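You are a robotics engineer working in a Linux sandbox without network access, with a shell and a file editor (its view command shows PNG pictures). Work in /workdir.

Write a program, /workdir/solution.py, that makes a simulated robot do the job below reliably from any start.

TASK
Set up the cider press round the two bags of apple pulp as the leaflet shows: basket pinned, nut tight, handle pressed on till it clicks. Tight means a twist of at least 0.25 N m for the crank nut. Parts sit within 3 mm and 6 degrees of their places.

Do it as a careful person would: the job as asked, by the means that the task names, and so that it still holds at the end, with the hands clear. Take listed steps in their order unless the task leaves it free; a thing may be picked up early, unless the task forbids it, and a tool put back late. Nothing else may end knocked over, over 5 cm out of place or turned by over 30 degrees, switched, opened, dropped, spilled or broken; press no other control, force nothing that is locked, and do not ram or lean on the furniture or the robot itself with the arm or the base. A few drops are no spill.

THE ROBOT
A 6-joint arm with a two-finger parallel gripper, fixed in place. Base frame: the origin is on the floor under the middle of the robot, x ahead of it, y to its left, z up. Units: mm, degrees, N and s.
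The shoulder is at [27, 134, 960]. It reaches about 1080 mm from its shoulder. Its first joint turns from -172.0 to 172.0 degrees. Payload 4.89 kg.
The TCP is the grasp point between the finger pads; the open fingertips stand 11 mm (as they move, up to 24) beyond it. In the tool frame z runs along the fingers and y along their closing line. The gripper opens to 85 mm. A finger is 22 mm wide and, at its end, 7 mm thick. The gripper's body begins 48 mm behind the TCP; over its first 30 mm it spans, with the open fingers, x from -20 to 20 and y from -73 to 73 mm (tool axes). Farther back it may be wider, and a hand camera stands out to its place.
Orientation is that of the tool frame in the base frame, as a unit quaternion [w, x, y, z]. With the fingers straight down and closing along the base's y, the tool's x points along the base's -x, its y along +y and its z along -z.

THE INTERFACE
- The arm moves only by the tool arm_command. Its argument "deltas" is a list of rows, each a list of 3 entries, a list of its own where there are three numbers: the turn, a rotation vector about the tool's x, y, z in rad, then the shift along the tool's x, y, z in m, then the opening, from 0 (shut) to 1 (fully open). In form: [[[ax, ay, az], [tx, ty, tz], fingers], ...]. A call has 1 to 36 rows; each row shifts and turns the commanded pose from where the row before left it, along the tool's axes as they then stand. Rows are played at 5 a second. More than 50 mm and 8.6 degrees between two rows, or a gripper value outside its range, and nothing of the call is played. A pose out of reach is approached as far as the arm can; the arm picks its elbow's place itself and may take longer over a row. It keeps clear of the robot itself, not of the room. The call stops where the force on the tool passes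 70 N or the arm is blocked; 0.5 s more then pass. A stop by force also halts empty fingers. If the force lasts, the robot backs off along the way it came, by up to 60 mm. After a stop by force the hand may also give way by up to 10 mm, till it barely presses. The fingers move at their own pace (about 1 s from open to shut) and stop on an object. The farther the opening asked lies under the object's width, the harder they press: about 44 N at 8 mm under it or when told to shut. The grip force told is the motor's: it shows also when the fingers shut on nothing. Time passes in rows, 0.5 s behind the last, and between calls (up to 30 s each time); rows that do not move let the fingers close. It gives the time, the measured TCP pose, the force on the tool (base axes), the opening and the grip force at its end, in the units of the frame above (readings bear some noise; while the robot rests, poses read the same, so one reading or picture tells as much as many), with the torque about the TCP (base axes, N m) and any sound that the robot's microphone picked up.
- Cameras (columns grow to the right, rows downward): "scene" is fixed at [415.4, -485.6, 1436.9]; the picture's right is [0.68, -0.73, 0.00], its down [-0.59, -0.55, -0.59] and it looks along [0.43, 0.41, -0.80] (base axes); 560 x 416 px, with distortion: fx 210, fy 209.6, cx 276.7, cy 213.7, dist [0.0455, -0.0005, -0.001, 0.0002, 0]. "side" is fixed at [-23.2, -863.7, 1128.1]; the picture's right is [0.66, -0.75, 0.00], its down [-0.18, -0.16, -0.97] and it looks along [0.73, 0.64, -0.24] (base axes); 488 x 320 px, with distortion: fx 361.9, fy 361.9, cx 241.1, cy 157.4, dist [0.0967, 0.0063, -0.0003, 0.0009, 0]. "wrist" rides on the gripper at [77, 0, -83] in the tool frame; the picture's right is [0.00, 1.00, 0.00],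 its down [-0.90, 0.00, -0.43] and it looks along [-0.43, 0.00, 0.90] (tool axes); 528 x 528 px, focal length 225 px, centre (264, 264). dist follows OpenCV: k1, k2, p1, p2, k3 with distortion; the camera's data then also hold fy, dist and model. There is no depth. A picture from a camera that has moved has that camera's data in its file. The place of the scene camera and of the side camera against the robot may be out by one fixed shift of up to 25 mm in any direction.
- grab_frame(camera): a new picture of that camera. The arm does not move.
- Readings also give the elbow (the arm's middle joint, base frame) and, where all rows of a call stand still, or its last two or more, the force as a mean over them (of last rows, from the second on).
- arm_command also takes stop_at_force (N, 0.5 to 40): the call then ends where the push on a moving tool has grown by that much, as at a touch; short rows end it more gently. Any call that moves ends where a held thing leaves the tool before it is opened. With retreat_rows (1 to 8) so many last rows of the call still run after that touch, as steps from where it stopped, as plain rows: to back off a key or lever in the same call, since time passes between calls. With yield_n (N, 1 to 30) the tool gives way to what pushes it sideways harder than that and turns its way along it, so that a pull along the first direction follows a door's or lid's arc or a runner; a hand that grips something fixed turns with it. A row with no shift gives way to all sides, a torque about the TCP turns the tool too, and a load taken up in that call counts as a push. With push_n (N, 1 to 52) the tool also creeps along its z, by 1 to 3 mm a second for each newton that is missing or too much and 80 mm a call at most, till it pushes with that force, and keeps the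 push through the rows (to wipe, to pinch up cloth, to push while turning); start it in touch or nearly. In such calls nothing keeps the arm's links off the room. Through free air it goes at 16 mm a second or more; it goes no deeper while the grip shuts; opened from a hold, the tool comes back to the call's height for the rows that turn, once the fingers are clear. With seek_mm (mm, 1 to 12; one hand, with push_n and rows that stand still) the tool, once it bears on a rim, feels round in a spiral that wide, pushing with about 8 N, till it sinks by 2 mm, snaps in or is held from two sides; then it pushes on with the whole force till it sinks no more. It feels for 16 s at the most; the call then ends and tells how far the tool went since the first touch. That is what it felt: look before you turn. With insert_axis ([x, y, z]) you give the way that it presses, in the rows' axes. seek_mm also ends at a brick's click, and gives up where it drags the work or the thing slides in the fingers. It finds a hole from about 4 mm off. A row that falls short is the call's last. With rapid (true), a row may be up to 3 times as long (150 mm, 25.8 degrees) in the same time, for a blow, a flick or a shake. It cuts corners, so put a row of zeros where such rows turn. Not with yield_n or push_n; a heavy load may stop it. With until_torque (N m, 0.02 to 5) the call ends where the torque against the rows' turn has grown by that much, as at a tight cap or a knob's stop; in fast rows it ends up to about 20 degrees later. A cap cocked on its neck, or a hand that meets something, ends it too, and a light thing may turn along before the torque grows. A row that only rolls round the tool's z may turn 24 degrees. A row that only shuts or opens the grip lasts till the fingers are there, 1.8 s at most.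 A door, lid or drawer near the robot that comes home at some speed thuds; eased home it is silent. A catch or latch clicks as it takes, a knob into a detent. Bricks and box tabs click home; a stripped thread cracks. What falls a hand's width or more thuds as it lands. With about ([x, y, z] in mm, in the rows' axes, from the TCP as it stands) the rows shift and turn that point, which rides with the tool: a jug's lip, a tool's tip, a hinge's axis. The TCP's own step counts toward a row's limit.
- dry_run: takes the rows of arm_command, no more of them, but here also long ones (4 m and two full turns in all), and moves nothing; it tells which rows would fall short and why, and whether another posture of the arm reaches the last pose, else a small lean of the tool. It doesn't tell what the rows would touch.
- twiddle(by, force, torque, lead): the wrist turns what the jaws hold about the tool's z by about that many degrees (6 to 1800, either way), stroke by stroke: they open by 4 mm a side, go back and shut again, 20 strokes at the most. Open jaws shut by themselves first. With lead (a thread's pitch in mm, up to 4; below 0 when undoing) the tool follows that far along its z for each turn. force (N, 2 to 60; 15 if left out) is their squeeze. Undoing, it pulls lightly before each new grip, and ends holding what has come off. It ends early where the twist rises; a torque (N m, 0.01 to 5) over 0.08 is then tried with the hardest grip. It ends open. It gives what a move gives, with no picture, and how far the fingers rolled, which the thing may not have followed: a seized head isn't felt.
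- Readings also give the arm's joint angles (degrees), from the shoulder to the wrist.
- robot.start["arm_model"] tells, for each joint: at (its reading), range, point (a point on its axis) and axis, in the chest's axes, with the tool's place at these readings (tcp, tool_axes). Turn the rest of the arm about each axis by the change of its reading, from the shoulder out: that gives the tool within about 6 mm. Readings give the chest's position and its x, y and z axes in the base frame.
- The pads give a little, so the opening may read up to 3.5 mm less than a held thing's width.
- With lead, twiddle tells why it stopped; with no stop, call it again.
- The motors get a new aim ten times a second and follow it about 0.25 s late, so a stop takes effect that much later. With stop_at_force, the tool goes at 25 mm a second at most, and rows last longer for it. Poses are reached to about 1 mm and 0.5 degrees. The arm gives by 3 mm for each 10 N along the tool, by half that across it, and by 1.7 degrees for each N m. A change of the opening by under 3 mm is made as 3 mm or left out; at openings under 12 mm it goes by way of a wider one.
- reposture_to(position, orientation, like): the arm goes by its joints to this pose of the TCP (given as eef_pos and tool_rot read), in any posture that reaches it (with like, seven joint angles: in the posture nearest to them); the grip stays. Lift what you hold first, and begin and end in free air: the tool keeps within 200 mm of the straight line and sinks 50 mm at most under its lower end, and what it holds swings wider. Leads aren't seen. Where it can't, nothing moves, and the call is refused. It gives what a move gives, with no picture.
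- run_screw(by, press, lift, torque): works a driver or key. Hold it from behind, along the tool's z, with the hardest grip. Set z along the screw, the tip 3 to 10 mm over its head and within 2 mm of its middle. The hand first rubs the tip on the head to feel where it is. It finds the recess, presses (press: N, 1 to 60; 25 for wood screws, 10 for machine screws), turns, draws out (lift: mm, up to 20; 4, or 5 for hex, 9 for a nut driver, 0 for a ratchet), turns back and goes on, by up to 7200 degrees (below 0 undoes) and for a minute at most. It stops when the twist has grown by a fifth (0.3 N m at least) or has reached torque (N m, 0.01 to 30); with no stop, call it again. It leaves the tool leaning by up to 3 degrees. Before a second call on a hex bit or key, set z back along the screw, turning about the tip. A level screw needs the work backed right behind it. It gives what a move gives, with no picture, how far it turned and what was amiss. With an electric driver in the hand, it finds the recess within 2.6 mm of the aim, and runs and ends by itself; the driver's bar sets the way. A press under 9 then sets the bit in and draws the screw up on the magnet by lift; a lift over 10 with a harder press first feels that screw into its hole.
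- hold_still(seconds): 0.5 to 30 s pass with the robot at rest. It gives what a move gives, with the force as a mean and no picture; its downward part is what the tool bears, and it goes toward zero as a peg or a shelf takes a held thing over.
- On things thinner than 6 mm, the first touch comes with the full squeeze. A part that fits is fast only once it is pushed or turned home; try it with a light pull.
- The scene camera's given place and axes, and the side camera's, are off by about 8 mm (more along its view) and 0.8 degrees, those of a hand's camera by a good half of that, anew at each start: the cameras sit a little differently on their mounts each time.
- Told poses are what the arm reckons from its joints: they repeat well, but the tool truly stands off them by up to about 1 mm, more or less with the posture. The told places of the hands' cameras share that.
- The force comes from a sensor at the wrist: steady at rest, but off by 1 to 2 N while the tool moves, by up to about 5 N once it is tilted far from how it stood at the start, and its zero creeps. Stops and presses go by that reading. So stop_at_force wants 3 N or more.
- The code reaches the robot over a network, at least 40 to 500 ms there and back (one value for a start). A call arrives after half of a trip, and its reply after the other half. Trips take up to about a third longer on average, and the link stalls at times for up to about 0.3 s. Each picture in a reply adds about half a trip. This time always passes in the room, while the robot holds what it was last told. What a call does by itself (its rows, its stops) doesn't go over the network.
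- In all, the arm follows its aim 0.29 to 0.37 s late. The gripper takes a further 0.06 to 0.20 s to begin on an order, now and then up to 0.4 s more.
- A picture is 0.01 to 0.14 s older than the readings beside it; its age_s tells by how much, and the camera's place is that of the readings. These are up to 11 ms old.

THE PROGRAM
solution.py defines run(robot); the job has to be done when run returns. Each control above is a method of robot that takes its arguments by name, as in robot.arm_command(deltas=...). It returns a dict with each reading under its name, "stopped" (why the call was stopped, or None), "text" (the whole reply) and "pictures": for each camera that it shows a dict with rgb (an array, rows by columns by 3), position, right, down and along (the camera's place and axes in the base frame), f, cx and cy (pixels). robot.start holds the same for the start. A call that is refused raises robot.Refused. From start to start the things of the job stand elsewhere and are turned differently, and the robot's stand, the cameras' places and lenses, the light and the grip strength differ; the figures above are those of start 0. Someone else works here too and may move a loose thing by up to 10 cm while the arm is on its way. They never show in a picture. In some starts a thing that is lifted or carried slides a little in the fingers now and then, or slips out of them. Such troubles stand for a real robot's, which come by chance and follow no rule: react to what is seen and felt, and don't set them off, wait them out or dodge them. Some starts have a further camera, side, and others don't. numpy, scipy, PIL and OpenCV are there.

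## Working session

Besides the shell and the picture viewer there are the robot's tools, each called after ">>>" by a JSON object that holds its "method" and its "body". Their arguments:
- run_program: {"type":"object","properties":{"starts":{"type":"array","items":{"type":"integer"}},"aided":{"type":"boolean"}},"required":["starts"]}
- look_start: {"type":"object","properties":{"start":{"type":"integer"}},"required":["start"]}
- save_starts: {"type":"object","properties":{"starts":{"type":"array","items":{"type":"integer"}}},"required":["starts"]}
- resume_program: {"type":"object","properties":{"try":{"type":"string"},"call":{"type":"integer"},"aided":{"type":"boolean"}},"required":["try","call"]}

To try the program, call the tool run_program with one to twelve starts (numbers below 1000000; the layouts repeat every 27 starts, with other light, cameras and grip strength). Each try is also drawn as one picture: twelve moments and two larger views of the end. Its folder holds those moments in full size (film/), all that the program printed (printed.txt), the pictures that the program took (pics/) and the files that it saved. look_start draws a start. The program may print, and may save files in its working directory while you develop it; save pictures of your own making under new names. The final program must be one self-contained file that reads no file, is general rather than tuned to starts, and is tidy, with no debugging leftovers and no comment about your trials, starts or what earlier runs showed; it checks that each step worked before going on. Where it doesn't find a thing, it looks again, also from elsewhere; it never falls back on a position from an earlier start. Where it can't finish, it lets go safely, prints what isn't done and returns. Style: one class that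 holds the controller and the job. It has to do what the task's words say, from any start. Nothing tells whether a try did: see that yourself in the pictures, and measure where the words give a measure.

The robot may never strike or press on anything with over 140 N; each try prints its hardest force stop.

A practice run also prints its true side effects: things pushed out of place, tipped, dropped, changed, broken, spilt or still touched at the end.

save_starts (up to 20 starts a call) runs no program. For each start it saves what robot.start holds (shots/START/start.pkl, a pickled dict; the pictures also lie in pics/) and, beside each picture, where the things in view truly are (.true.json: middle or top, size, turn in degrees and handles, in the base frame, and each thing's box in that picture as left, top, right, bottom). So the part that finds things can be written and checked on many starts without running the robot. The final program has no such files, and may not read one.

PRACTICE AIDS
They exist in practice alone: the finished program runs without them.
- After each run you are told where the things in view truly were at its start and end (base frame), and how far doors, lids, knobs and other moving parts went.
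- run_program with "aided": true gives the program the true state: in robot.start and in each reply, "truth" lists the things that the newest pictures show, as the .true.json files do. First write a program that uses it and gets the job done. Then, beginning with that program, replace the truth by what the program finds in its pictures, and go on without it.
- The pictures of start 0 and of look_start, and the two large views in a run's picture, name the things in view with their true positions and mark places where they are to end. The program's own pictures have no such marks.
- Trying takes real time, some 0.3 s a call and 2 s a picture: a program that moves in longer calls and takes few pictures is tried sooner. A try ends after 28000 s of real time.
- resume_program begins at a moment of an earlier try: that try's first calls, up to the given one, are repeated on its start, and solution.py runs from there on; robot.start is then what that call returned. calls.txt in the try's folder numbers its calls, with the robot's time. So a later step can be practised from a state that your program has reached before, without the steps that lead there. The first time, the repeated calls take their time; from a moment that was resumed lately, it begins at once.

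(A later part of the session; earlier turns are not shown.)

```bash
cd /workdir && cat src/c_vision.py src/d_search.py
```

```text
# ---------------------------------------------------------------- pictures and edges

def make_picture(data, opening, mount):
    u, _, vt = np.linalg.svd(np.array([data["right"], data["down"], data["along"]]).T)
    pic = SimpleNamespace(soft=cv2.GaussianBlur(data["rgb"].astype(np.float32), (0, 0), 0.7), f=data["f"],
                          centre=np.array([data["cx"], data["cy"]]) - 0.5, told=frame(u @ vt, data["position"]), paints=None)
    remount(pic, mount)
    mask = np.zeros(data["rgb"].shape[:2], np.uint8)
    for vertices, faces in finger_solids(opening) + housing_solids()[:1]:
        seen = apply(inv(CAMERA @ mount), vertices)
        seen[:, 2] = np.maximum(seen[:, 2], 5)
        for corners in np.round(pixels(pic, seen)[faces]).astype(np.int32):
            cv2.fillConvexPoly(mask, corners, 1)
    pic.hand = cv2.dilate(mask, np.ones((7, 7), np.uint8)) > 0
    return pic


def remount(pic, mount):
    pic.pose = pic.told @ mount
    pic.view = inv(pic.pose)


def pixels(pic, seen):
    """Picture coordinates of points given in the camera's frame."""
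    return seen[..., :2] / seen[..., 2:] * pic.f + pic.centre


def on_plane(pic, uv, height):
    """Where the rays through picture points meet a level plane (far away if they never do)."""
    xy = (np.asarray(uv, float) - pic.centre) / pic.f
    rays = np.concatenate([xy, np.ones_like(xy[..., :1])], -1) @ pic.pose[:3, :3].T
    return pic.pose[:3, 3] + rays * (height - pic.pose[2, 3]) / np.minimum(rays[..., 2:], -1e-3)


def in_view(pic, seen):
    """Which points of the camera's frame fall inside the picture and beside the hand."""
    uv = np.round(pixels(pic, np.c_[seen[:, :2], np.maximum(seen[:, 2], 1)])).astype(int)
    good = (seen[:, 2] > 20) & ((uv > 5) & (uv < np.array(pic.hand.shape[::-1]) - 6)).all(1)
    good[good] = ~pic.hand[uv[good, 1], uv[good, 0]]
    return good


def hidden(seen, placed):
    """Which points of the camera's frame lie behind any of the (shape, pose in that frame)."""
    behind = np.zeros(len(seen), bool)
    if not len(seen):
        return behind
    uv = seen[:, :2] / seen[:, 2:]
    low, high, sight = uv.min(0), uv.max(0), unit(seen)
    for shape, pose in placed:
        middle = apply(pose, shape.middle)
        if np.min(middle @ middle - np.maximum(sight @ middle, 0) ** 2) > shape.radius ** 2:
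            continue
        corners = apply(pose, shape.vertices)[shape.faces]
        facing = np.sum(shape.normals @ pose[:3, :3].T * corners[:, 0], 1) < -1e-3
        corners = corners[facing & (corners[:, :, 2].min(1) > 5)]
        flat = corners[..., :2] / corners[..., 2:]
        corners = corners[((flat.max(1) > low) & (flat.min(1) < high)).all(1)]
        if len(corners):
            share = np.linalg.inv(corners.transpose(0, 2, 1)).transpose(1, 0, 2).astype(np.float32) @ seen.T.astype(np.float32)
            behind |= ((share.min(0) > 0) & (share.sum(0) > 1 + 1 / seen[:, 2])).any(0)
    return behind


def visible_edges(pic, shape, pose, scene):
    """Indices of the shape's edge points that the picture should show."""
    local = pic.view @ pose
    to_eye = inv(local)[:3, 3] - shape.points
    left, right = np.sum(shape.left * to_eye, 1) > 0, np.sum(shape.right * to_eye, 1) > 0
    seen = apply(local, shape.points)
    index = np.flatnonzero((left != right) | (shape.crease & left))
    index = index[in_view(pic, seen[index])]
    return index[~hidden(seen[index], [(shape, local)] + [(s, pic.view @ p) for s, p in scene])]


def match_edges(pic, seen, tangents, reach):
    """Normals in the picture, offsets along them to the nearest strong edge, and those edges' weights."""
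    uv = pixels(pic, seen)
    along = pixels(pic, seen + tangents * 0.1) - uv
    along /= np.linalg.norm(along, axis=1, keepdims=True) + 1e-9
    normal = along[:, ::-1] * (1, -1)
    steps = np.arange(-reach - 1.5, reach + 1.6, 0.5)
    line = uv[:, None] + normal[:, None] * steps[:, None]
    profile = sum(cv2.remap(pic.soft, (line + along[:, None] * k).astype(np.float32), None, cv2.INTER_LINEAR,
                            borderMode=cv2.BORDER_REPLICATE) for k in (-1.2, 0, 1.2)) / 3
    slope = np.linalg.norm(profile[:, 2:] - profile[:, :-2], axis=2)
    peak = (slope[:, 1:-1] >= slope[:, :-2]) & (slope[:, 1:-1] > slope[:, 2:])
    merit = peak * np.minimum(slope[:, 1:-1], 25) * np.exp(-0.5 * (steps[2:-2] / (0.7 * reach)) ** 2)
    rows, k = np.arange(len(seen)), merit.argmax(1)
    before, top, after = slope[rows, k], slope[rows, k + 1], slope[rows, k + 2]
    offset = steps[k + 2] + 0.25 * (after - before) / np.maximum(2 * top - before - after, 1e-3) * peak[rows, k]
    return normal, offset, np.clip((top - 3) / 9, 0, 1) * peak[rows, k]


def edge_equations(pic, shape, pose, index, reach):
    """Weighted edge offsets, and their derivatives by a motion of the part (about its middle, in base
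    axes) and by a motion of the camera."""
    local = pic.view @ pose
    seen = apply(local, shape.points[index])
    normal, offset, weight = match_edges(pic, seen, shape.tangents[index] @ local[:3, :3].T, reach)
    pull = np.c_[normal, -np.sum(normal * seen[:, :2], 1) / seen[:, 2]] * pic.f / seen[:, 2:]
    in_base = pull @ pic.pose[:3, :3].T
    lever = (shape.points[index] - shape.middle) @ pose[:3, :3].T
    return (offset, weight / (1 + (offset / (reach / 4)) ** 2),
            np.c_[in_base, np.cross(lever, in_base)], -np.c_[pull, np.cross(seen, pull)])


def moved(shape, pose, motion):
    middle = apply(pose, shape.middle)
    return shift(*middle) @ twist(motion) @ shift(*-middle) @ pose


def freedom(shifts, turns, axes=np.eye(3)):
    """Stiffness of a pose that may be off by about so many mm and degrees along the given axes."""
    both = np.kron(np.eye(2), axes)
    return both @ np.diag(1 / np.r_[shifts, np.radians(turns)] ** 2) @ both.T * 4


ON_TABLE = freedom((30, 30, 0.1), (0.05, 0.05, 30))


def fit(pics, shape, pose, stiffness, scene=(), reaches=(6, 4, 3, 2, 2)):
    """Moves the pose till the model's edges lie on the pictures'. Returns the pose, the share of edge
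    points that then match, and how many were in view."""
    total = np.zeros(6)
    if shape.round:
        spin = np.r_[0, 0, 0, pose[:3, 2]]
        stiffness = stiffness + 1e8 * np.outer(spin, spin)
    for step, reach in enumerate(reaches):
        if step % 2 == 0:
            shown = [(pic, visible_edges(pic, shape, pose, scene)) for pic in pics]
        terms = [edge_equations(pic, shape, pose, index, reach)[:3] for pic, index in shown if len(index)]
        if not terms:
            return pose, 0.0, 0
        offset, weight, rows = (np.concatenate(t) for t in zip(*terms))
        motion = np.linalg.solve(stiffness + rows.T @ (rows * weight[:, None]), rows.T @ (weight * offset) - stiffness @ total)
        total += motion
        pose = moved(shape, pose, motion)
    return pose, float(np.mean(weight)), len(weight)


def calibrate(pics, parts, mount, reaches):
    """Fits the camera's mount, the table's height and the poses of the parts on it together.
    Returns the mount and how far the table is higher than was thought."""
    rise = 0.0
    for reach in reaches:
        size = 7 + 3 * len(parts)
        matrix, vector = np.diag([0.1] * 3 + [1e3] * 3 + [0.01] + [0.01, 0.01, 10] * len(parts)), np.zeros(size)
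        for (k, part), pic in product(enumerate(parts), pics):
            index = visible_edges(pic, part.kind.shape, part.pose, [(p.kind.shape, p.pose) for p in parts if p is not part])
            if len(index):
                offset, weight, by_part, by_camera = edge_equations(pic, part.kind.shape, part.pose, index, reach)
                rows, columns = np.c_[by_camera, by_part[:, [2, 0, 1, 5]]], np.r_[0:7, 7 + 3 * k:10 + 3 * k]
                matrix[np.ix_(columns, columns)] += rows.T @ (rows * weight[:, None])
                vector[columns] += rows.T @ (weight * offset)
        step = np.linalg.solve(matrix, vector)
        mount, rise = mount @ twist(step[:6]), rise + step[6]
        for part, (x, y, yaw) in zip(parts, step[7:].reshape(-1, 3)):
            part.pose = moved(part.kind.shape, part.pose, np.array([x, y, step[6], 0, 0, yaw]))
        for pic in pics:
            remount(pic, mount)
    return mount, rise


# ---------------------------------------------------------------- finding things

def ramp(x, low, high):
    return np.clip((x - low) / (high - low), 0, 1)


def paint(pic, table, spot):
    """Notes how well each pixel matches each paint, taking the table round the spot as grey."""
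    logs = np.log(pic.soft + 6)
    ground = on_plane(pic, np.stack(np.meshgrid(*[np.arange(n) for n in logs.shape[1::-1]]), -1)[::4, ::4], table)
    apart = np.where(pic.hand[::4, ::4], np.inf, np.linalg.norm(ground[..., :2] - spot[:2], axis=2))
    sample = logs[::4, ::4][apart <= max(300, np.quantile(apart, 0.1))]
    chroma = sample - sample[:, 1:2]
    plain = np.abs(chroma - np.median(chroma, 0)).max(1)
    red, green, blue = np.moveaxis(logs - np.median(sample[plain <= np.quantile(plain, 0.4)], 0), -1, 0)
    a, b, light = red - green, blue - green, green
    scarlet = ramp(a + b, 0.17, 0.32)
    warm = ramp(a - b, 0.1, 0.22) * (1 - scarlet)
    pic.paints = {
        "blue": ramp(b - a, 0.15, 0.3), "red": scarlet, "black": ramp(-light, 0.3, 0.7) * (1 - scarlet),
        "white": ramp(light, 0.03, 0.15) * ramp(a - b, 0.35, 0.25), "pulp": warm * ramp(a, 0.36, 0.26) * ramp(a, 0, 0.05),
        "gold": warm * ramp(a + b, 0, -0.08), "wood": warm * ramp(a, 0.08, 0.16),
        "brown": warm * ramp(a, 0.05, 0.12) * ramp(1.6 * a + b, -0.08, 0.02)}


def shadow(points, eye, level):
    """Where points appear on a level plane, seen from the eye."""
    return eye[:2] + (points[..., :2] - eye[:2]) * (eye[2] - level) / np.maximum(eye[2] - points[..., 2:], 1)


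def suspects(pic, shape, rests, table, scene, most):
    """(score, pose) of the places on the table where the picture shows the shape's outline in its paints."""
    cell, eye = float(np.clip(shape.radius / 22, 1.5, 7)), pic.pose[:3, 3]
    n = int(min(1.5 * (eye[2] - table), 650) / cell)
    corner = eye[:2] - n * cell
    xs, ys = np.meshgrid(*[(c + np.arange(2 * n) * cell).astype(np.float32) for c in corner])
    seen = [xs * r[0] + ys * r[1] + np.float32(table * r[2] + r[3]) for r in pic.view[:3].astype(np.float32)]
    u, v = (seen[k] / np.maximum(seen[2], 1) * np.float32(pic.f) + np.float32(pic.centre[k]) for k in (0, 1))
    own = np.max([pic.paints[p] for p in shape.paints], 0) - 0.5
    own[pic.hand] = 0
    for other, pose in scene:
        own[cover(pic, other, pose)] = -0.25
    own = cv2.remap(own.astype(np.float32), u, v, cv2.INTER_LINEAR)
    size = int(shape.radius / cell) | 1
    patch = cv2.blur(np.maximum(own, 0), (size, size)) - cv2.blur(np.maximum(own, 0), (2 * size + 1, 2 * size + 1))
    rows, columns = np.nonzero((patch > 0.012) & (patch == cv2.dilate(patch, np.ones((size + 4, size + 4), np.uint8))))
    found = []
    for k in np.argsort(-patch[rows, columns])[:most]:
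        spot = shadow(np.r_[corner + np.array([columns[k], rows[k]]) * cell, table], eye, table + shape.middle[2])
        tries = [best_outline(own, corner, cell, eye, shape, shift(*spot, table) @ rest, table, 1.0) for rest in rests]
        tries = [best_outline(own, corner, cell, eye, shape, pose, table, 0.3)
                 for _, pose in sorted(tries, key=lambda t: -t[0])[:len(tries) // 2 + 1]]
        least = max(0.25, max(score for score, _ in tries) - 0.15)
        tries = [(score + fit([pic], shape, pose, ON_TABLE, (), (4, 3))[1], pose) for score, pose in tries if score > least]
        found += sorted(tries, key=lambda t: -t[0])[:2]
    return found


def best_outline(own, corner, cell, eye, shape, pose, table, play):
    """Slides the shape's outline about the pose over a top view of its paints; gives score and pose."""
    share = (apply(pose, shape.middle)[2] - table) / (eye[2] - table)
    points = np.vstack(list(shape.paints.values()))
    cells = np.round((shadow(apply(pose, points), eye, table) - corner) / cell).astype(int)
    low = cells.min(0) - 4
    width, depth = cells.max(0) + 5 - low
    play = int(play * shape.radius / cell)
    if max(width, depth) > 300:
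        return 0, pose
    inside = np.zeros((depth, width), np.uint8)
    inside[cells[:, 1] - low[1], cells[:, 0] - low[0]] = 1
    inside = cv2.morphologyEx(inside, cv2.MORPH_CLOSE, np.ones((5, 5), np.uint8))
    ring = cv2.dilate(inside, np.ones((7, 7), np.uint8)) - inside
    window = cv2.warpAffine(own, np.array([[1.0, 0, play - low[0]], [0, 1, play - low[1]]]), (width + 2 * play, depth + 2 * play))
    _, score, _, at = cv2.minMaxLoc(cv2.matchTemplate(window, (inside / inside.sum() - ring / ring.sum()).astype(np.float32), cv2.TM_CCORR))
    return score, shift(*(np.array(at) - play) * cell * (1 - share), 0) @ pose


def cover(pic, shape, pose):
    """The pixels that a shape takes up."""
    mask = np.zeros(pic.hand.shape, np.uint8)
    corners = apply(pic.view @ pose, shape.vertices)[shape.faces]
    facing = np.sum(shape.normals @ (pic.view @ pose)[:3, :3].T * corners[:, 0], 1) < 0
    for triangle in np.round(pixels(pic, corners[facing & (corners[:, :, 2].min(1) > 10)])).astype(np.int32):
        cv2.fillConvexPoly(mask, triangle, 1)
    return mask > 0


def paint_match(pics, shape, pose, scene):
    """How well the pictures show the shape's paints where they should; the worst paint counts most."""
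    shares = []
    for name, points in shape.paints.items():
        values = []
        for pic in pics:
            seen = apply(pic.view @ pose, points[::len(points) // 150 + 1])
            seen = seen[in_view(pic, seen)]
            seen = seen[~hidden(seen, [(s, pic.view @ p) for s, p in [(shape, pose), *scene]])]
            u, v = np.round(pixels(pic, seen)).astype(int).T
            values += list(pic.paints[name][v, u])
        if len(values) > 4:
            shares.append(np.mean(values))
    return float(np.sqrt(np.mean(shares) * np.min(shares))) if shares else 0.0


def gap(shape, a, b):
    """How far apart two poses of a shape put its outermost points."""
    if shape.round:
        ends = [(0, 0, 0), (0, 0, 2 * max(shape.middle[2], shape.radius / 2))]
        return np.linalg.norm(apply(a, ends) - apply(b, ends), axis=1).max()
    return np.linalg.norm(apply(a, shape.vertices) - apply(b, shape.vertices), axis=1).max()


def overlaps(shape, pose, scene):
    """Whether a shape at this pose would share its room with another thing."""
    points = apply(pose, shape.coarse)
    near = [apply(p, s.medium) for s, p in scene
            if np.linalg.norm(apply(p, s.middle) - apply(pose, shape.middle)) < s.radius + shape.radius]
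    return bool(near) and np.mean(cKDTree(np.vstack(near)).query(points)[0] < 3) > 0.2


def landmarks(pics):
    """Points in space that are seen alike in two pictures taken one after the other."""
    sift, points = cv2.SIFT_create(contrastThreshold=0.02), [np.zeros((0, 3))]
    features = [sift.detectAndCompute(cv2.resize(p.soft.mean(2), None, fx=2, fy=2).astype(np.uint8),
                                      np.kron(~p.hand, np.ones((2, 2))).astype(np.uint8)) for p in pics]
    for a, b, (keys_a, codes_a), (keys_b, codes_b) in zip(pics, pics[1:], features, features[1:]):
        if min(len(keys_a), len(keys_b)) < 10:
            continue
        uv = np.array([(keys_a[m.queryIdx].pt, keys_b[m.trainIdx].pt)
                       for m in cv2.BFMatcher(crossCheck=True).match(codes_a, codes_b)]) / 2 - 0.25
        u, v = (unit(np.c_[(uv[:, k] - p.centre) / p.f, np.ones(len(uv))] @ p.pose[:3, :3].T) for k, p in enumerate((a, b)))
        base, normal = b.pose[:3, 3] - a.pose[:3, 3], np.cross(u, v)
        sine = np.linalg.norm(normal, axis=1) + 1e-9
        depth = np.sum(np.cross(base, v) * normal, 1) / sine ** 2
        good = (sine > 0.1) & (np.abs(normal @ base) / sine < 3) & (depth > 100)
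        points.append(a.pose[:3, 3] + u[good] * depth[good, None])
    return np.vstack(points)


def leaflet_pose(points, table):
    """The pose of the sloping sheet that most of the points above the table lie on, and their number."""
    points = points[(points[:, 2] > table + 25) & (points[:, 2] < table + 270)]
    best = (0, None)
    for yaw in np.arange(-180, 180, 1.0) if len(points) else ():
        x, y, z = apply(turn("z", -yaw), points).T
        foot = x - (z - table) / np.tan(np.radians(LEAFLET_SLOPE))
        level = (np.abs(foot[:, None] - foot) < 4) & (np.abs(y[:, None] - y) < 330)
        on = level[level.sum(1).argmax()]
        if on.sum() > best[0]:
            side = np.mean(np.quantile(y[on], (0.01, 0.99)))
            best = (on.sum(), turn("z", yaw) @ shift(np.median(foot[on]), side, table))
    return best
```

```bash
cd /workdir && cat src/e_reach.py
```

```text
# ---------------------------------------------------------------- reach and room

SHOULDER = np.array([60.0, 0.0, 960.0])  # where the first two axes meet
STRETCH, ROLL = 812.0, 170.0
TIGHT, NEAR, CLEAR, WIDE = 1, 5, 8, 13  # margins round things in a height map


def wrist(position, z):
    """For a TCP position and tool direction: the wrist's centre, its middle axis, the arm plane's normal,
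    and how far the two long links are stretched."""
    centre = position - 242 * z
    x, y, height = centre - SHOULDER
    first = math.atan2(y, x) - math.asin(134 / max(math.hypot(x, y), 134))
    c, s = math.cos(first), math.sin(first)
    axis = np.array([-z[2] * c, -z[2] * s, z[0] * c + z[1] * s])
    axis /= math.sqrt(axis @ axis)
    return centre, axis, np.array([-s, c, 0]), math.hypot((x - 100 * axis[0]) * c + (y - 100 * axis[1]) * s, height - 100 * axis[2])


def roll_of(tool):
    axis = wrist(tool[:3, 3], tool[:3, 2])[1]
    return math.degrees(math.atan2(axis @ tool[:3, 1], -axis @ tool[:3, 0]))


def strain(tool):
    """What a pose costs in lean and in nearness to the arm's limits; infinite where it can't be had."""
    if tool[2, 2] > -0.4:
        return np.inf
    stretch, roll = wrist(tool[:3, 3], tool[:3, 2])[3], abs(roll_of(tool))
    if not 200 < stretch < STRETCH or roll > ROLL:
        return np.inf
    return 3 * (1 + tool[2, 2]) + (max(0, stretch - 770) / 35) ** 2 + (roll / 250) ** 2 + max(0, roll - 155) / 10


def stance(tool):
    """A pose as bearing, radius, height, outward and sideways tilt, and the last joint's angle."""
    x, y, _ = tool[:3, 3] - SHOULDER
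    bearing = heading((x, y))
    return np.r_[bearing, math.hypot(x, y), tool[2, 3], (turn("z", -bearing) @ tool)[:2, 2], roll_of(tool)]


def posture(bearing, radius, height, out, side, roll):
    swing = turn("z", bearing)
    position = apply(swing, (radius, 0, height)) + SHOULDER * (1, 1, 0)
    z = apply(swing, (out, side, -math.sqrt(1 - out * out - side * side)))
    x = -wrist(position, z)[1]
    return frame(np.array([x, np.cross(z, x), z]).T, position) @ turn("z", roll)


def within_reach(way):
    """A stance, drawn in toward the robot till the arm reaches it."""
    way = np.array(way, float)
    while way[1] > 300 and wrist(*posture(*way)[:3, [3, 2]].T)[3] > STRETCH - 2:
        way[1] -= 3
    return way


@lru_cache(None)
def hand_points(opening):
    """Surface points of the fingers, as far out as they come when they shut, and of the housing."""
    pads = [box(-11, 11, s * opening / 2, s * (opening / 2 + 7), fingertip(opening) - 38, fingertip(max(0, opening - 12)) - 0.3)
            for s in (-1, 1)]
    return np.vstack([skin(pads, 2.2), skin(finger_solids(opening)[2:], 6)]), skin(housing_solids(), 9)


BALL = unit([(math.cos(a), math.sin(a), z) for a in np.arange(10) * np.pi / 5 for z in (0, -0.8)] + [(0, 0, -1)])


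def arm_points(tool):
    """Points on the underside of the wrist and of the forearm's outer part."""
    centre, axis, normal, _ = wrist(tool[:3, 3], tool[:3, 2])
    fore = centre - 100 * axis - 127 * normal
    corners = np.array([centre + 80 * tool[:3, 2], centre, centre - 100 * axis, fore, fore + 0.4 * (SHOULDER - fore)])
    along = np.linspace(0, 4, 25)
    middles = np.array([np.interp(along, range(5), c) for c in corners.T]).T
    return (middles[:, None] + 52 * BALL).reshape(-1, 3)


def height_map(scene, table):
    """The things' tops on a 1 mm grid, widened by each of the margins."""
    points = np.vstack([apply(pose, shape.fine) for shape, pose in scene])
    corner = points[:, :2].min(0) - 20
    cells = np.round(points[:, :2] - corner).astype(int)
    top, levels = np.full(cells.max(0) + 20, table, np.float32), {}
    np.maximum.at(top, tuple(cells.T), points[:, 2].astype(np.float32))
    for margin in range(1, WIDE + 1):
        top = cv2.dilate(top, cv2.getStructuringElement(cv2.MORPH_CROSS if margin % 2 else cv2.MORPH_RECT, (3, 3)))
        if margin in (TIGHT, NEAR, CLEAR, WIDE):
            levels[margin] = top
    return SimpleNamespace(corner=corner - 0.5, levels=levels, last=np.array(top.shape) - 1, efforts={})


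def intrusion(heights, margin, points):
    """How far the points would have to rise to be above everything."""
    i, j = np.clip((points[:, :2] - heights.corner).astype(int), 0, heights.last).T
    return float(np.max(heights.levels[margin][i, j] - points[:, 2]))


def headroom(tool, opening, heights, load=None):
    """How far the tool has to rise for the hand, its load (points in the tool's frame) and the arm to travel freely."""
    points = np.vstack(hand_points(round(opening)) + (() if load is None else (load,)))
    return 14 + max(intrusion(heights, CLEAR, apply(tool, points)), intrusion(heights, WIDE, arm_points(tool)) - 8)


def effort(tool, opening, heights, load=None):
    """What it costs to bring the hand straight down to a pose; infinite if it would touch something."""
    key = (opening, *np.round(tool[:3, 1:] * (30, 30, 2)).ravel())
    if key not in heights.efforts:
        heights.efforts[key] = strain(tool)
        if np.isfinite(heights.efforts[key]):
            heights.efforts[key] += crowding(tool, opening, heights)
        if np.isfinite(heights.efforts[key]):
            heights.efforts[key] += 0.3 * strain(raised(tool, max(20, headroom(tool, opening, heights, load))))
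    return heights.efforts[key]


def crowding(tool, opening, heights):
    fingers, housing = (apply(tool, points) for points in hand_points(round(opening)))
    if intrusion(heights, TIGHT, fingers) > -0.3 or intrusion(heights, NEAR, housing) > -4:
        return np.inf
    arm = intrusion(heights, WIDE, arm_points(tool))
    if arm > -3:
        return np.inf
    return (0.7 * (intrusion(heights, NEAR, fingers) > 0) + 0.3 * (intrusion(heights, WIDE, fingers) > 0)
            + 0.7 * (intrusion(heights, WIDE, housing) > -10) + 0.7 * (arm > -20))


def route(start, goal, opening, heights, load):
    """Poses from start to goal round the robot's axis, lifted over what is in the way. A load is kept low."""
    a, b = stance(start), stance(goal)
    span = np.abs(b - a) / (500 / max(a[1], b[1]), 10, np.inf, 0.035, 0.035, 4)
    way = np.linspace(a, b, int(span.max()) + 2)
    need = np.full(len(way), max(a[2], b[2]) if load is None else min(a[2], b[2]))
    for _ in range(3):
        need = np.maximum(need, [w[2] + headroom(posture(*w), opening, heights, load) for w in way])
        wide = maximum_filter1d(need, 5)
        way[:, 2] = np.minimum(np.maximum.accumulate(wide), np.maximum.accumulate(wide[::-1])[::-1])
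        drawn = np.array([within_reach(w) for w in way])
        if np.array_equal(drawn, way):
            break
        way = drawn
    dense = [start]
    for pose in [posture(*w) for w in way] + [goal]:
        rise = pose[2, 3] - dense[-1][2, 3]
        corner = raised(dense[-1], rise) if rise > 0 else raised(pose, -rise)
        if abs(rise) > 8 and np.isfinite(strain(corner)):
            dense += between(dense[-1], corner, 8, 3.5)
        dense += between(dense[-1], pose, 8, 3.5)
    poses = [start]
    for pose, beyond in zip(dense[1:], dense[2:]):
        if distance(poses[-1], beyond) > (40 if load is None else 28) or angle_between(poses[-1], beyond) > 8:
            poses.append(pose)
    return poses[1:] + [goal]


def grasps(kind, pose, table):
    """The ways to take a thing that lies so: the tool's pose in its frame, width, opening and cost."""
    own, found = height_map([(kind.shape, pose)], table), []
    for at, yaw, width, depth, cost in kind.grips:
        at, across = apply(pose, at), (pose @ turn("z", yaw))[:3, 0]
        depth = min(depth, at[2] - table - 1.4)
        if abs(across[2]) > 0.12:
            continue
        for side, lean in product((90, -90), range(-60, 61, 5)):
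            tool = pointing(heading(across) + side, lean)
            tool[:3, 3] = at - tool[:3, :3] @ pad_contact(lean, depth, width)
            for spare, extra in ((14, 0), (8, 0.5)):
                fingers, housing = (apply(tool, points) for points in hand_points(round(width + spare)))
                if intrusion(own, TIGHT, fingers) < -0.3 and intrusion(own, NEAR, housing) < -4:
                    found.append(SimpleNamespace(tool=inv(pose) @ tool, width=width, opening=width + spare, cost=cost + extra))
    return found


def pad_contact(lean, depth, width):
    """The middle of the level line across a leaning pad that lies so far above its lowest corner."""
    s, c = abs(math.sin(math.radians(lean))), math.cos(math.radians(lean))
    back, aside = (0, 11 - depth / s) if depth < 22 * s else ((depth - 22 * s) / c, -11)
    return np.array([math.copysign((11 + aside) / 2, lean), 0, fingertip(width) - (depth / c + back) / 2])
```

```bash
cd /workdir && cat src/f_press.py
```

```text
# ---------------------------------------------------------------- the controller and the job

SPINS = [turn("z", a) for a in range(0, 360, 15)]
FRONT = turn("z", 180)
STOPOVER = 2.5  # what it costs to put a part down on the way and take it anew


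def make_step(kind, label, place, mouth, slack=((0, 0, 0),), spins=(np.eye(4),)):
    """A line of the leaflet: a place in the pan's frame, the height over it at which the part begins to
    fit closely, and the offsets and turns with which it may be let go."""
    return SimpleNamespace(kind=kind, label=label, place=place, mouth=mouth, slack=slack, spins=spins, thing=None)


def leaflet_steps():
    outward = [(0, y, 0) for y in (0, 3, 6, 9, 12)]
    early = [(0, 0, z) for z in (0, 3, 6, 9, 12)]
    pin_height = PAN_FLOOR + EYE_TOP - PIN_SHAFT
    return [
        make_step("grid", "drain grid", shift(0, 0, PAN_FLOOR), SPINDLE_TOP - PAN_FLOOR, early, SPINS),
        make_step("bag", "back bag", shift(0, 0, GRID_TOP), 14, outward),
        make_step("bag", "front bag", shift(0, 0, GRID_TOP) @ FRONT, 14, outward),
        make_step("black half", "black basket half", shift(0, 0, PAN_FLOOR), 10),
        make_step("red half", "red basket half", shift(0, 0, PAN_FLOOR) @ FRONT, 10),
        make_step("pin", "left pin", shift(-EYE_X, 0, pin_height), PIN_SHAFT, early[1:], SPINS),
        make_step("pin", "right pin", shift(EYE_X, 0, pin_height), PIN_SHAFT, early[1:], SPINS),
        make_step("board", "back board", shift(0, 0, BAG_TOP), 10),
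        make_step("board", "front board", shift(0, 0, BAG_TOP) @ FRONT, 10),
        make_step("block", "left block", shift(-BLOCK_X, 0, BOARD_TOP), 3, spins=SPINS[::12]),
        make_step("block", "right block", shift(BLOCK_X, 0, BOARD_TOP), 3, spins=SPINS[::12]),
        make_step("plate", "thrust plate", shift(0, 0, BLOCK_TOP), SPINDLE_TOP - BLOCK_TOP, spins=SPINS),
        make_step("nut", "crank nut", shift(0, 0, SPINDLE_TOP - 2), 2, spins=SPINS),
        make_step("handle", "crank handle", shift(PEG_X, 0, ARM_TOP), PEG_TOP - ARM_TOP, spins=SPINS)]


class CiderPress:
    """Drives the arm, keeps track of the things on the table, and works through the leaflet."""

    class Unfinished(Exception):
        """A step can't be done."""

    def __init__(self, robot):
        self.robot, self.kit, self.steps = robot, make_kit(), leaflet_steps()
        self.read(robot.start)
        self.aim, self.jaws = self.tool, 85.0
        self.mount, self.table, self.area = np.eye(4), None, None
        self.things, self.pan, self.held, self.maps = [], None, None, {}

    # ------------------------------------------------------------ moving

    def read(self, reply):
        w, x, y, z = reply["tool_rot"]
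        self.reply, self.tool = reply, frame(Rotation.from_quat([x, y, z, w]).as_matrix(), reply["eef_pos"])

    def play(self, poses, **options):
        """Runs through the poses; tells whether the arm got to the last without a stop."""
        for first in range(0, len(poses), 36):
            rows = []
            for pose in poses[first:first + 36]:
                step, self.aim = inv(self.aim) @ pose, pose
                rows.append([Rotation.from_matrix(step[:3, :3]).as_rotvec().tolist(), (step[:3, 3] / 1000).tolist(), self.jaws / 85])
            self.read(self.robot.arm_command(deltas=rows, **options))
            if self.reply["stopped"]:
                self.aim = self.tool
                return False
        return True

    def set_jaws(self, opening):
        self.jaws = float(np.clip(opening, 0, 85))
        self.play([self.aim])

    def glide(self, goal, step=20):
        """A straight move through free air, corrected once if it ends off its goal."""
        return self.play(between(self.aim, goal, step) + [goal]) and self.settle()

    def settle(self):
        goal = self.aim
        if distance(self.tool, goal) < 1.2 and angle_between(self.tool, goal) < 0.8:
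            return True
        self.aim = self.tool
        return self.play(between(self.aim, goal, 10) + [goal])

    def feel(self, goal, force, slow=6):
        """A straight move that ends at a touch and creeps over its last mm; tells whether nothing was touched."""
        poses = between(self.aim, goal, 1.2, 1)
        fast = max(0, len(poses) - round(slow / 1.2))
        return self.play(poses[:fast][::-4][::-1] + poses[fast:], stop_at_force=force)

    def travel(self, goal):
        return self.play(route(self.aim, goal, self.jaws, self.heights(self.held), self.load()) + [goal]) and self.settle()

    def above(self, tool, least):
        """The pose over the tool's from which it can travel."""
        rise = max(least, headroom(tool, self.jaws, self.heights(self.held), self.load()))
        return posture(*within_reach(stance(raised(tool, rise))))

    # ------------------------------------------------------------ what is where

    def scene(self, *without):
        return [(t.kind.shape, t.pose) for t in self.things if t.pose is not None and all(t is not w for w in without)]

    def heights(self, without=None):
        scene = self.scene(without)
        key = b"".join(pose.tobytes() for _, pose in scene)
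        if key not in self.maps:
            self.maps = dict(list(self.maps.items())[-1:])
            self.maps[key] = height_map(scene, self.table)
        return self.maps[key]

    def load(self):
        return None if self.held is None else apply(self.held.in_hand, self.held.kind.shape.coarse)

    def add(self, name, pose=None):
        self.things.append(SimpleNamespace(kind=self.kit[name], pose=pose, step=None, in_hand=None))
        return self.things[-1]

    def look(self):
        pic = make_picture(self.robot.grab_frame(camera="wrist")["pictures"]["wrist"], self.reply["opening"], self.mount)
        self.tool = pic.told @ inv(CAMERA)
        if self.held is not None:
            self.held.pose = self.tool @ self.held.in_hand
        return pic

    def view(self, bearing, radius, height, yaw=0, lean=0):
        """Takes a picture from high over the table."""
        tool = shift(*SHOULDER[:2], height) @ turn("z", bearing) @ shift(radius, 0, 0) @ pointing(yaw, lean)
        goal = posture(*within_reach(stance(tool)))
        heights = self.heights() if self.things else height_map([(self.kit["pin"].shape, np.eye(4))], 0)
        self.play(route(self.aim, goal, self.jaws, heights, None) + [goal])
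        return self.look()

    def find_pan(self):
        """Looks round for the pan; its size in the picture tells the table's height."""
        kind, best = self.kit["pan"], (0, None)
        bearing, _, height = stance(self.tool)[:3]
        side = 1 if bearing > 0 else -1
        for bearing in side * np.array([40, 0, -40, -80, 80, 20, -20]):
            pic = self.view(bearing, 600, max(height, 1130))
            paint(pic, 0, on_plane(pic, pic.centre, 0))
            for level in range(560, 940, 25):
                best = max([best] + suspects(pic, kind.shape, kind.rests, level, [], 2), key=lambda guess: guess[0])
            if best[0] > 1.2:
                break
        if best[0] < 0.9:
            raise self.Unfinished("the press pan isn't to be seen")
        self.pan, self.table = self.add("pan", best[1]), best[1][2, 3]

    def recalibrate(self, pics, reaches):
        parts = [t for t in self.things if t.pose is not None and t.kind.name != "leaflet"]
        self.mount, rise = calibrate(pics, parts, self.mount, reaches)
        self.table += rise

    def survey(self):
        """Finds the pan, the leaflet and every part, and calibrates the camera on them."""
        self.find_pan()
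        bearing, radius = stance(frame(pointing(0)[:3, :3], self.pan.pose[:3, 3]))[:2]
        side = 1 if stance(self.tool)[0] > bearing else -1
        near, far, height = max(420, radius - 230), radius + 20, self.table + 340
        ring = [(40, near, 0, 0), (14, near, 0, 0), (-14, near, 0, 0), (-40, near, 0, 0), (-42, far, 0, 0), (-21, far, 40, 0),
                (-8, radius - 110, 10, 28), (8, radius - 110, -10, 28), (21, far, -40, 0), (42, far, 0, 0)]
        pics = [self.view(bearing + side * swing, reach, height, side * yaw, lean) for swing, reach, yaw, lean in ring]
        self.recalibrate(pics, (16, 16, 16, 12, 12, 12, 8, 8, 8, 6, 6, 6, 4, 4, 3))
        points = landmarks(pics[3:])
        count, pose = leaflet_pose(points[np.linalg.norm(points - self.pan.pose[:3, 3], axis=1) < 600], self.table)
        if count > 30:
            self.add("leaflet", pose)
        for name, kind in list(self.kit.items())[2:]:
            for _ in range(kind.count):
                self.add(name)
        self.search(pics, ("black half", "grid", "bag", "board", "plate", "nut"))
        self.recalibrate(pics, (6, 6, 4, 4, 3, 3))
        self.search(pics, self.kit)
        for yaw, lean in ((-110, -5), (-55, 20), (0, -15), (55, 20), (110, -5)):
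            tool = pointing(bearing - side * yaw, lean)
            tool[:3, 3] = apply(self.pan.pose, (0, 0, 50)) - apply(tool @ CAMERA, (0, -20, 240))
            if np.isfinite(strain(tool)):
                self.travel(self.above(tool, 0))
                pics.append(self.look())
        self.recalibrate(pics, (4, 4, 3, 3, 2, 2))
        outline = np.vstack([apply(pose, shape.vertices)[:, :2] for shape, pose in self.scene()])
        self.area = cv2.convexHull(outline.astype(np.float32))

    def search(self, pics, names):
        """Looks in the pictures for the things of these kinds whose places aren't known."""
        for pic in pics:
            paint(pic, self.table, self.pan.pose[:3, 3])
        for name in names:
            lost = [t for t in self.things if t.kind.name == name and t.pose is None]
            if not lost:
                continue
            kind, scene = self.kit[name], self.scene()
            guesses = [g for pic in pics for g in suspects(pic, kind.shape, kind.rests, self.table, scene, len(lost) + 3)]
            tried, found = [], []
            for _, guess in sorted(guesses, key=lambda g: -g[0]):
                if len(tried) < 4 * len(lost) + 5 and all(gap(kind.shape, guess, other) > 5 for other in tried):
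                    tried.append(guess)
                    pose, quality, _ = fit(pics, kind.shape, guess, ON_TABLE, scene, (8, 6, 6, 4, 3, 3))
                    found.append((quality * paint_match(pics, kind.shape, pose, scene), pose))
            for merit, pose in sorted(found, key=lambda f: -f[0]):
                if lost and merit > 0.33 and not overlaps(kind.shape, pose, self.scene()):
                    lost[0].merit = merit
                    lost.pop(0).pose = pose

    # ------------------------------------------------------------ planning

    def place_of(self, step):
        """Where a step's part belongs now, in the base frame."""
        if step.kind == "handle":
            return self.steps[-2].thing.pose @ step.place
        place = self.pan.pose @ step.place
        if step.kind == "pin":
            eyes = [apply(inv(self.pan.pose) @ s.thing.pose, [(x, 0, 0) for x in (-EYE_X, EYE_X)]) for s in self.steps[3:5]]
            eye = np.mean([pair[np.argmax(pair[:, 0] * step.place[0, 3])] for pair in eyes], 0)
            place = self.pan.pose @ shift(*eye[:2], step.place[2, 3])
        return place

    def landings(self, step):
        """(cost, pose relative to the place) of the ways in which a step's part may be let go."""
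        return [(np.linalg.norm(offset) / 8, shift(*offset) @ spin) for offset in step.slack for spin in step.spins]

    def best_landing(self, thing, in_hand, width, place, landings):
        heights, load, best = self.heights(thing), apply(in_hand, thing.kind.shape.coarse), (np.inf, None)
        back = inv(in_hand)
        for cost, landing in landings:
            if cost < best[0]:
                tool = place @ landing @ back
                if thing.kind.name == "nut" and len(landings) > 1:
                    cost += np.inf if tool[2, 2] > -0.99 else abs(roll_of(tool) + 140) / 200
                cost += effort(tool, max(14, width + 6), heights, load)
                if cost < best[0]:
                    best = (cost, landing)
        return best

    def best_grasp(self, thing, pose, options, place, landings, limit=np.inf):
        """The cheapest of the grasps that takes the thing from the pose to the place."""
        heights, best = self.heights(thing), (limit, None)
        for cost, grasp in sorted(((g.cost + strain(pose @ g.tool), g) for g in options), key=lambda option: option[0]):
            if cost >= best[0]:
                break
            cost = grasp.cost + effort(pose @ grasp.tool, grasp.opening, heights)
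            if cost < best[0]:
                cost += self.best_landing(thing, inv(grasp.tool), grasp.width, place, landings)[0]
                if cost < best[0]:
                    best = (cost, grasp)
        return best

    def free_spots(self, thing):
        """Roomy spots on the table, handy for the arm, best first."""
        heights, radius = self.heights(thing), thing.kind.shape.radius
        room = cv2.distanceTransform((heights.levels[TIGHT] < self.table + 1).astype(np.uint8), cv2.DIST_L2, 5)
        spots = []
        for i, j in product(*[range(0, n, 12) for n in room.shape]):
            spot = heights.corner + (i, j)
            if room[i, j] > radius + 10 and cv2.pointPolygonTest(self.area, tuple(spot), True) > 0.7 * radius + 5:
                reach, carry = np.linalg.norm(spot - SHOULDER[:2]), np.linalg.norm(spot - thing.pose[:2, 3])
                spots.append((abs(reach - 620) / 100 + carry / 400 - min(room[i, j] - radius, 80) / 30, spot))
        chosen = []
        for _, spot in sorted(spots, key=lambda s: s[0]):
            if len(chosen) < 10 and all(np.linalg.norm(spot - other) > 60 for other in chosen):
                chosen.append(spot)
        return chosen

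    def plan(self, thing, step):
        """(cost, grasp, stopover): a grasp that brings the thing to its place, or else to a stopover
        on the table from where another grasp can."""
        place, landings, options = self.place_of(step), self.landings(step), grasps(thing.kind, thing.pose, self.table)
        best = (*self.best_grasp(thing, thing.pose, options, place, landings), None)
        rest = shift(0, 0, self.table) @ thing.kind.rests[0]
        second = grasps(thing.kind, rest, self.table)
        for grasp in second:
            grasp.cost += self.best_landing(thing, inv(grasp.tool), grasp.width, place, landings)[0]
        floor = min((g.cost + 3 * (1 + (rest @ g.tool)[2, 2]) for g in second), default=np.inf) + STOPOVER
        if floor >= best[0]:
            return best
        second, heights = [g for g in second if np.isfinite(g.cost)], self.heights(thing)
        spins = [(0, spin) for spin in (SPINS if len(thing.kind.rests) == 1 else SPINS[:1])]
        for spot, rest in product(self.free_spots(thing), thing.kind.rests[::2]):
            stop = shift(*spot, self.table) @ rest
            onward = STOPOVER + min(g.cost + effort(stop @ g.tool, g.opening, heights) for g in second)
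            if onward < best[0]:
                cost, grasp = self.best_grasp(thing, thing.pose, options, stop, spins, best[0] - onward)
                if grasp is not None:
                    best = (cost + onward, grasp, stop)
        return best
```

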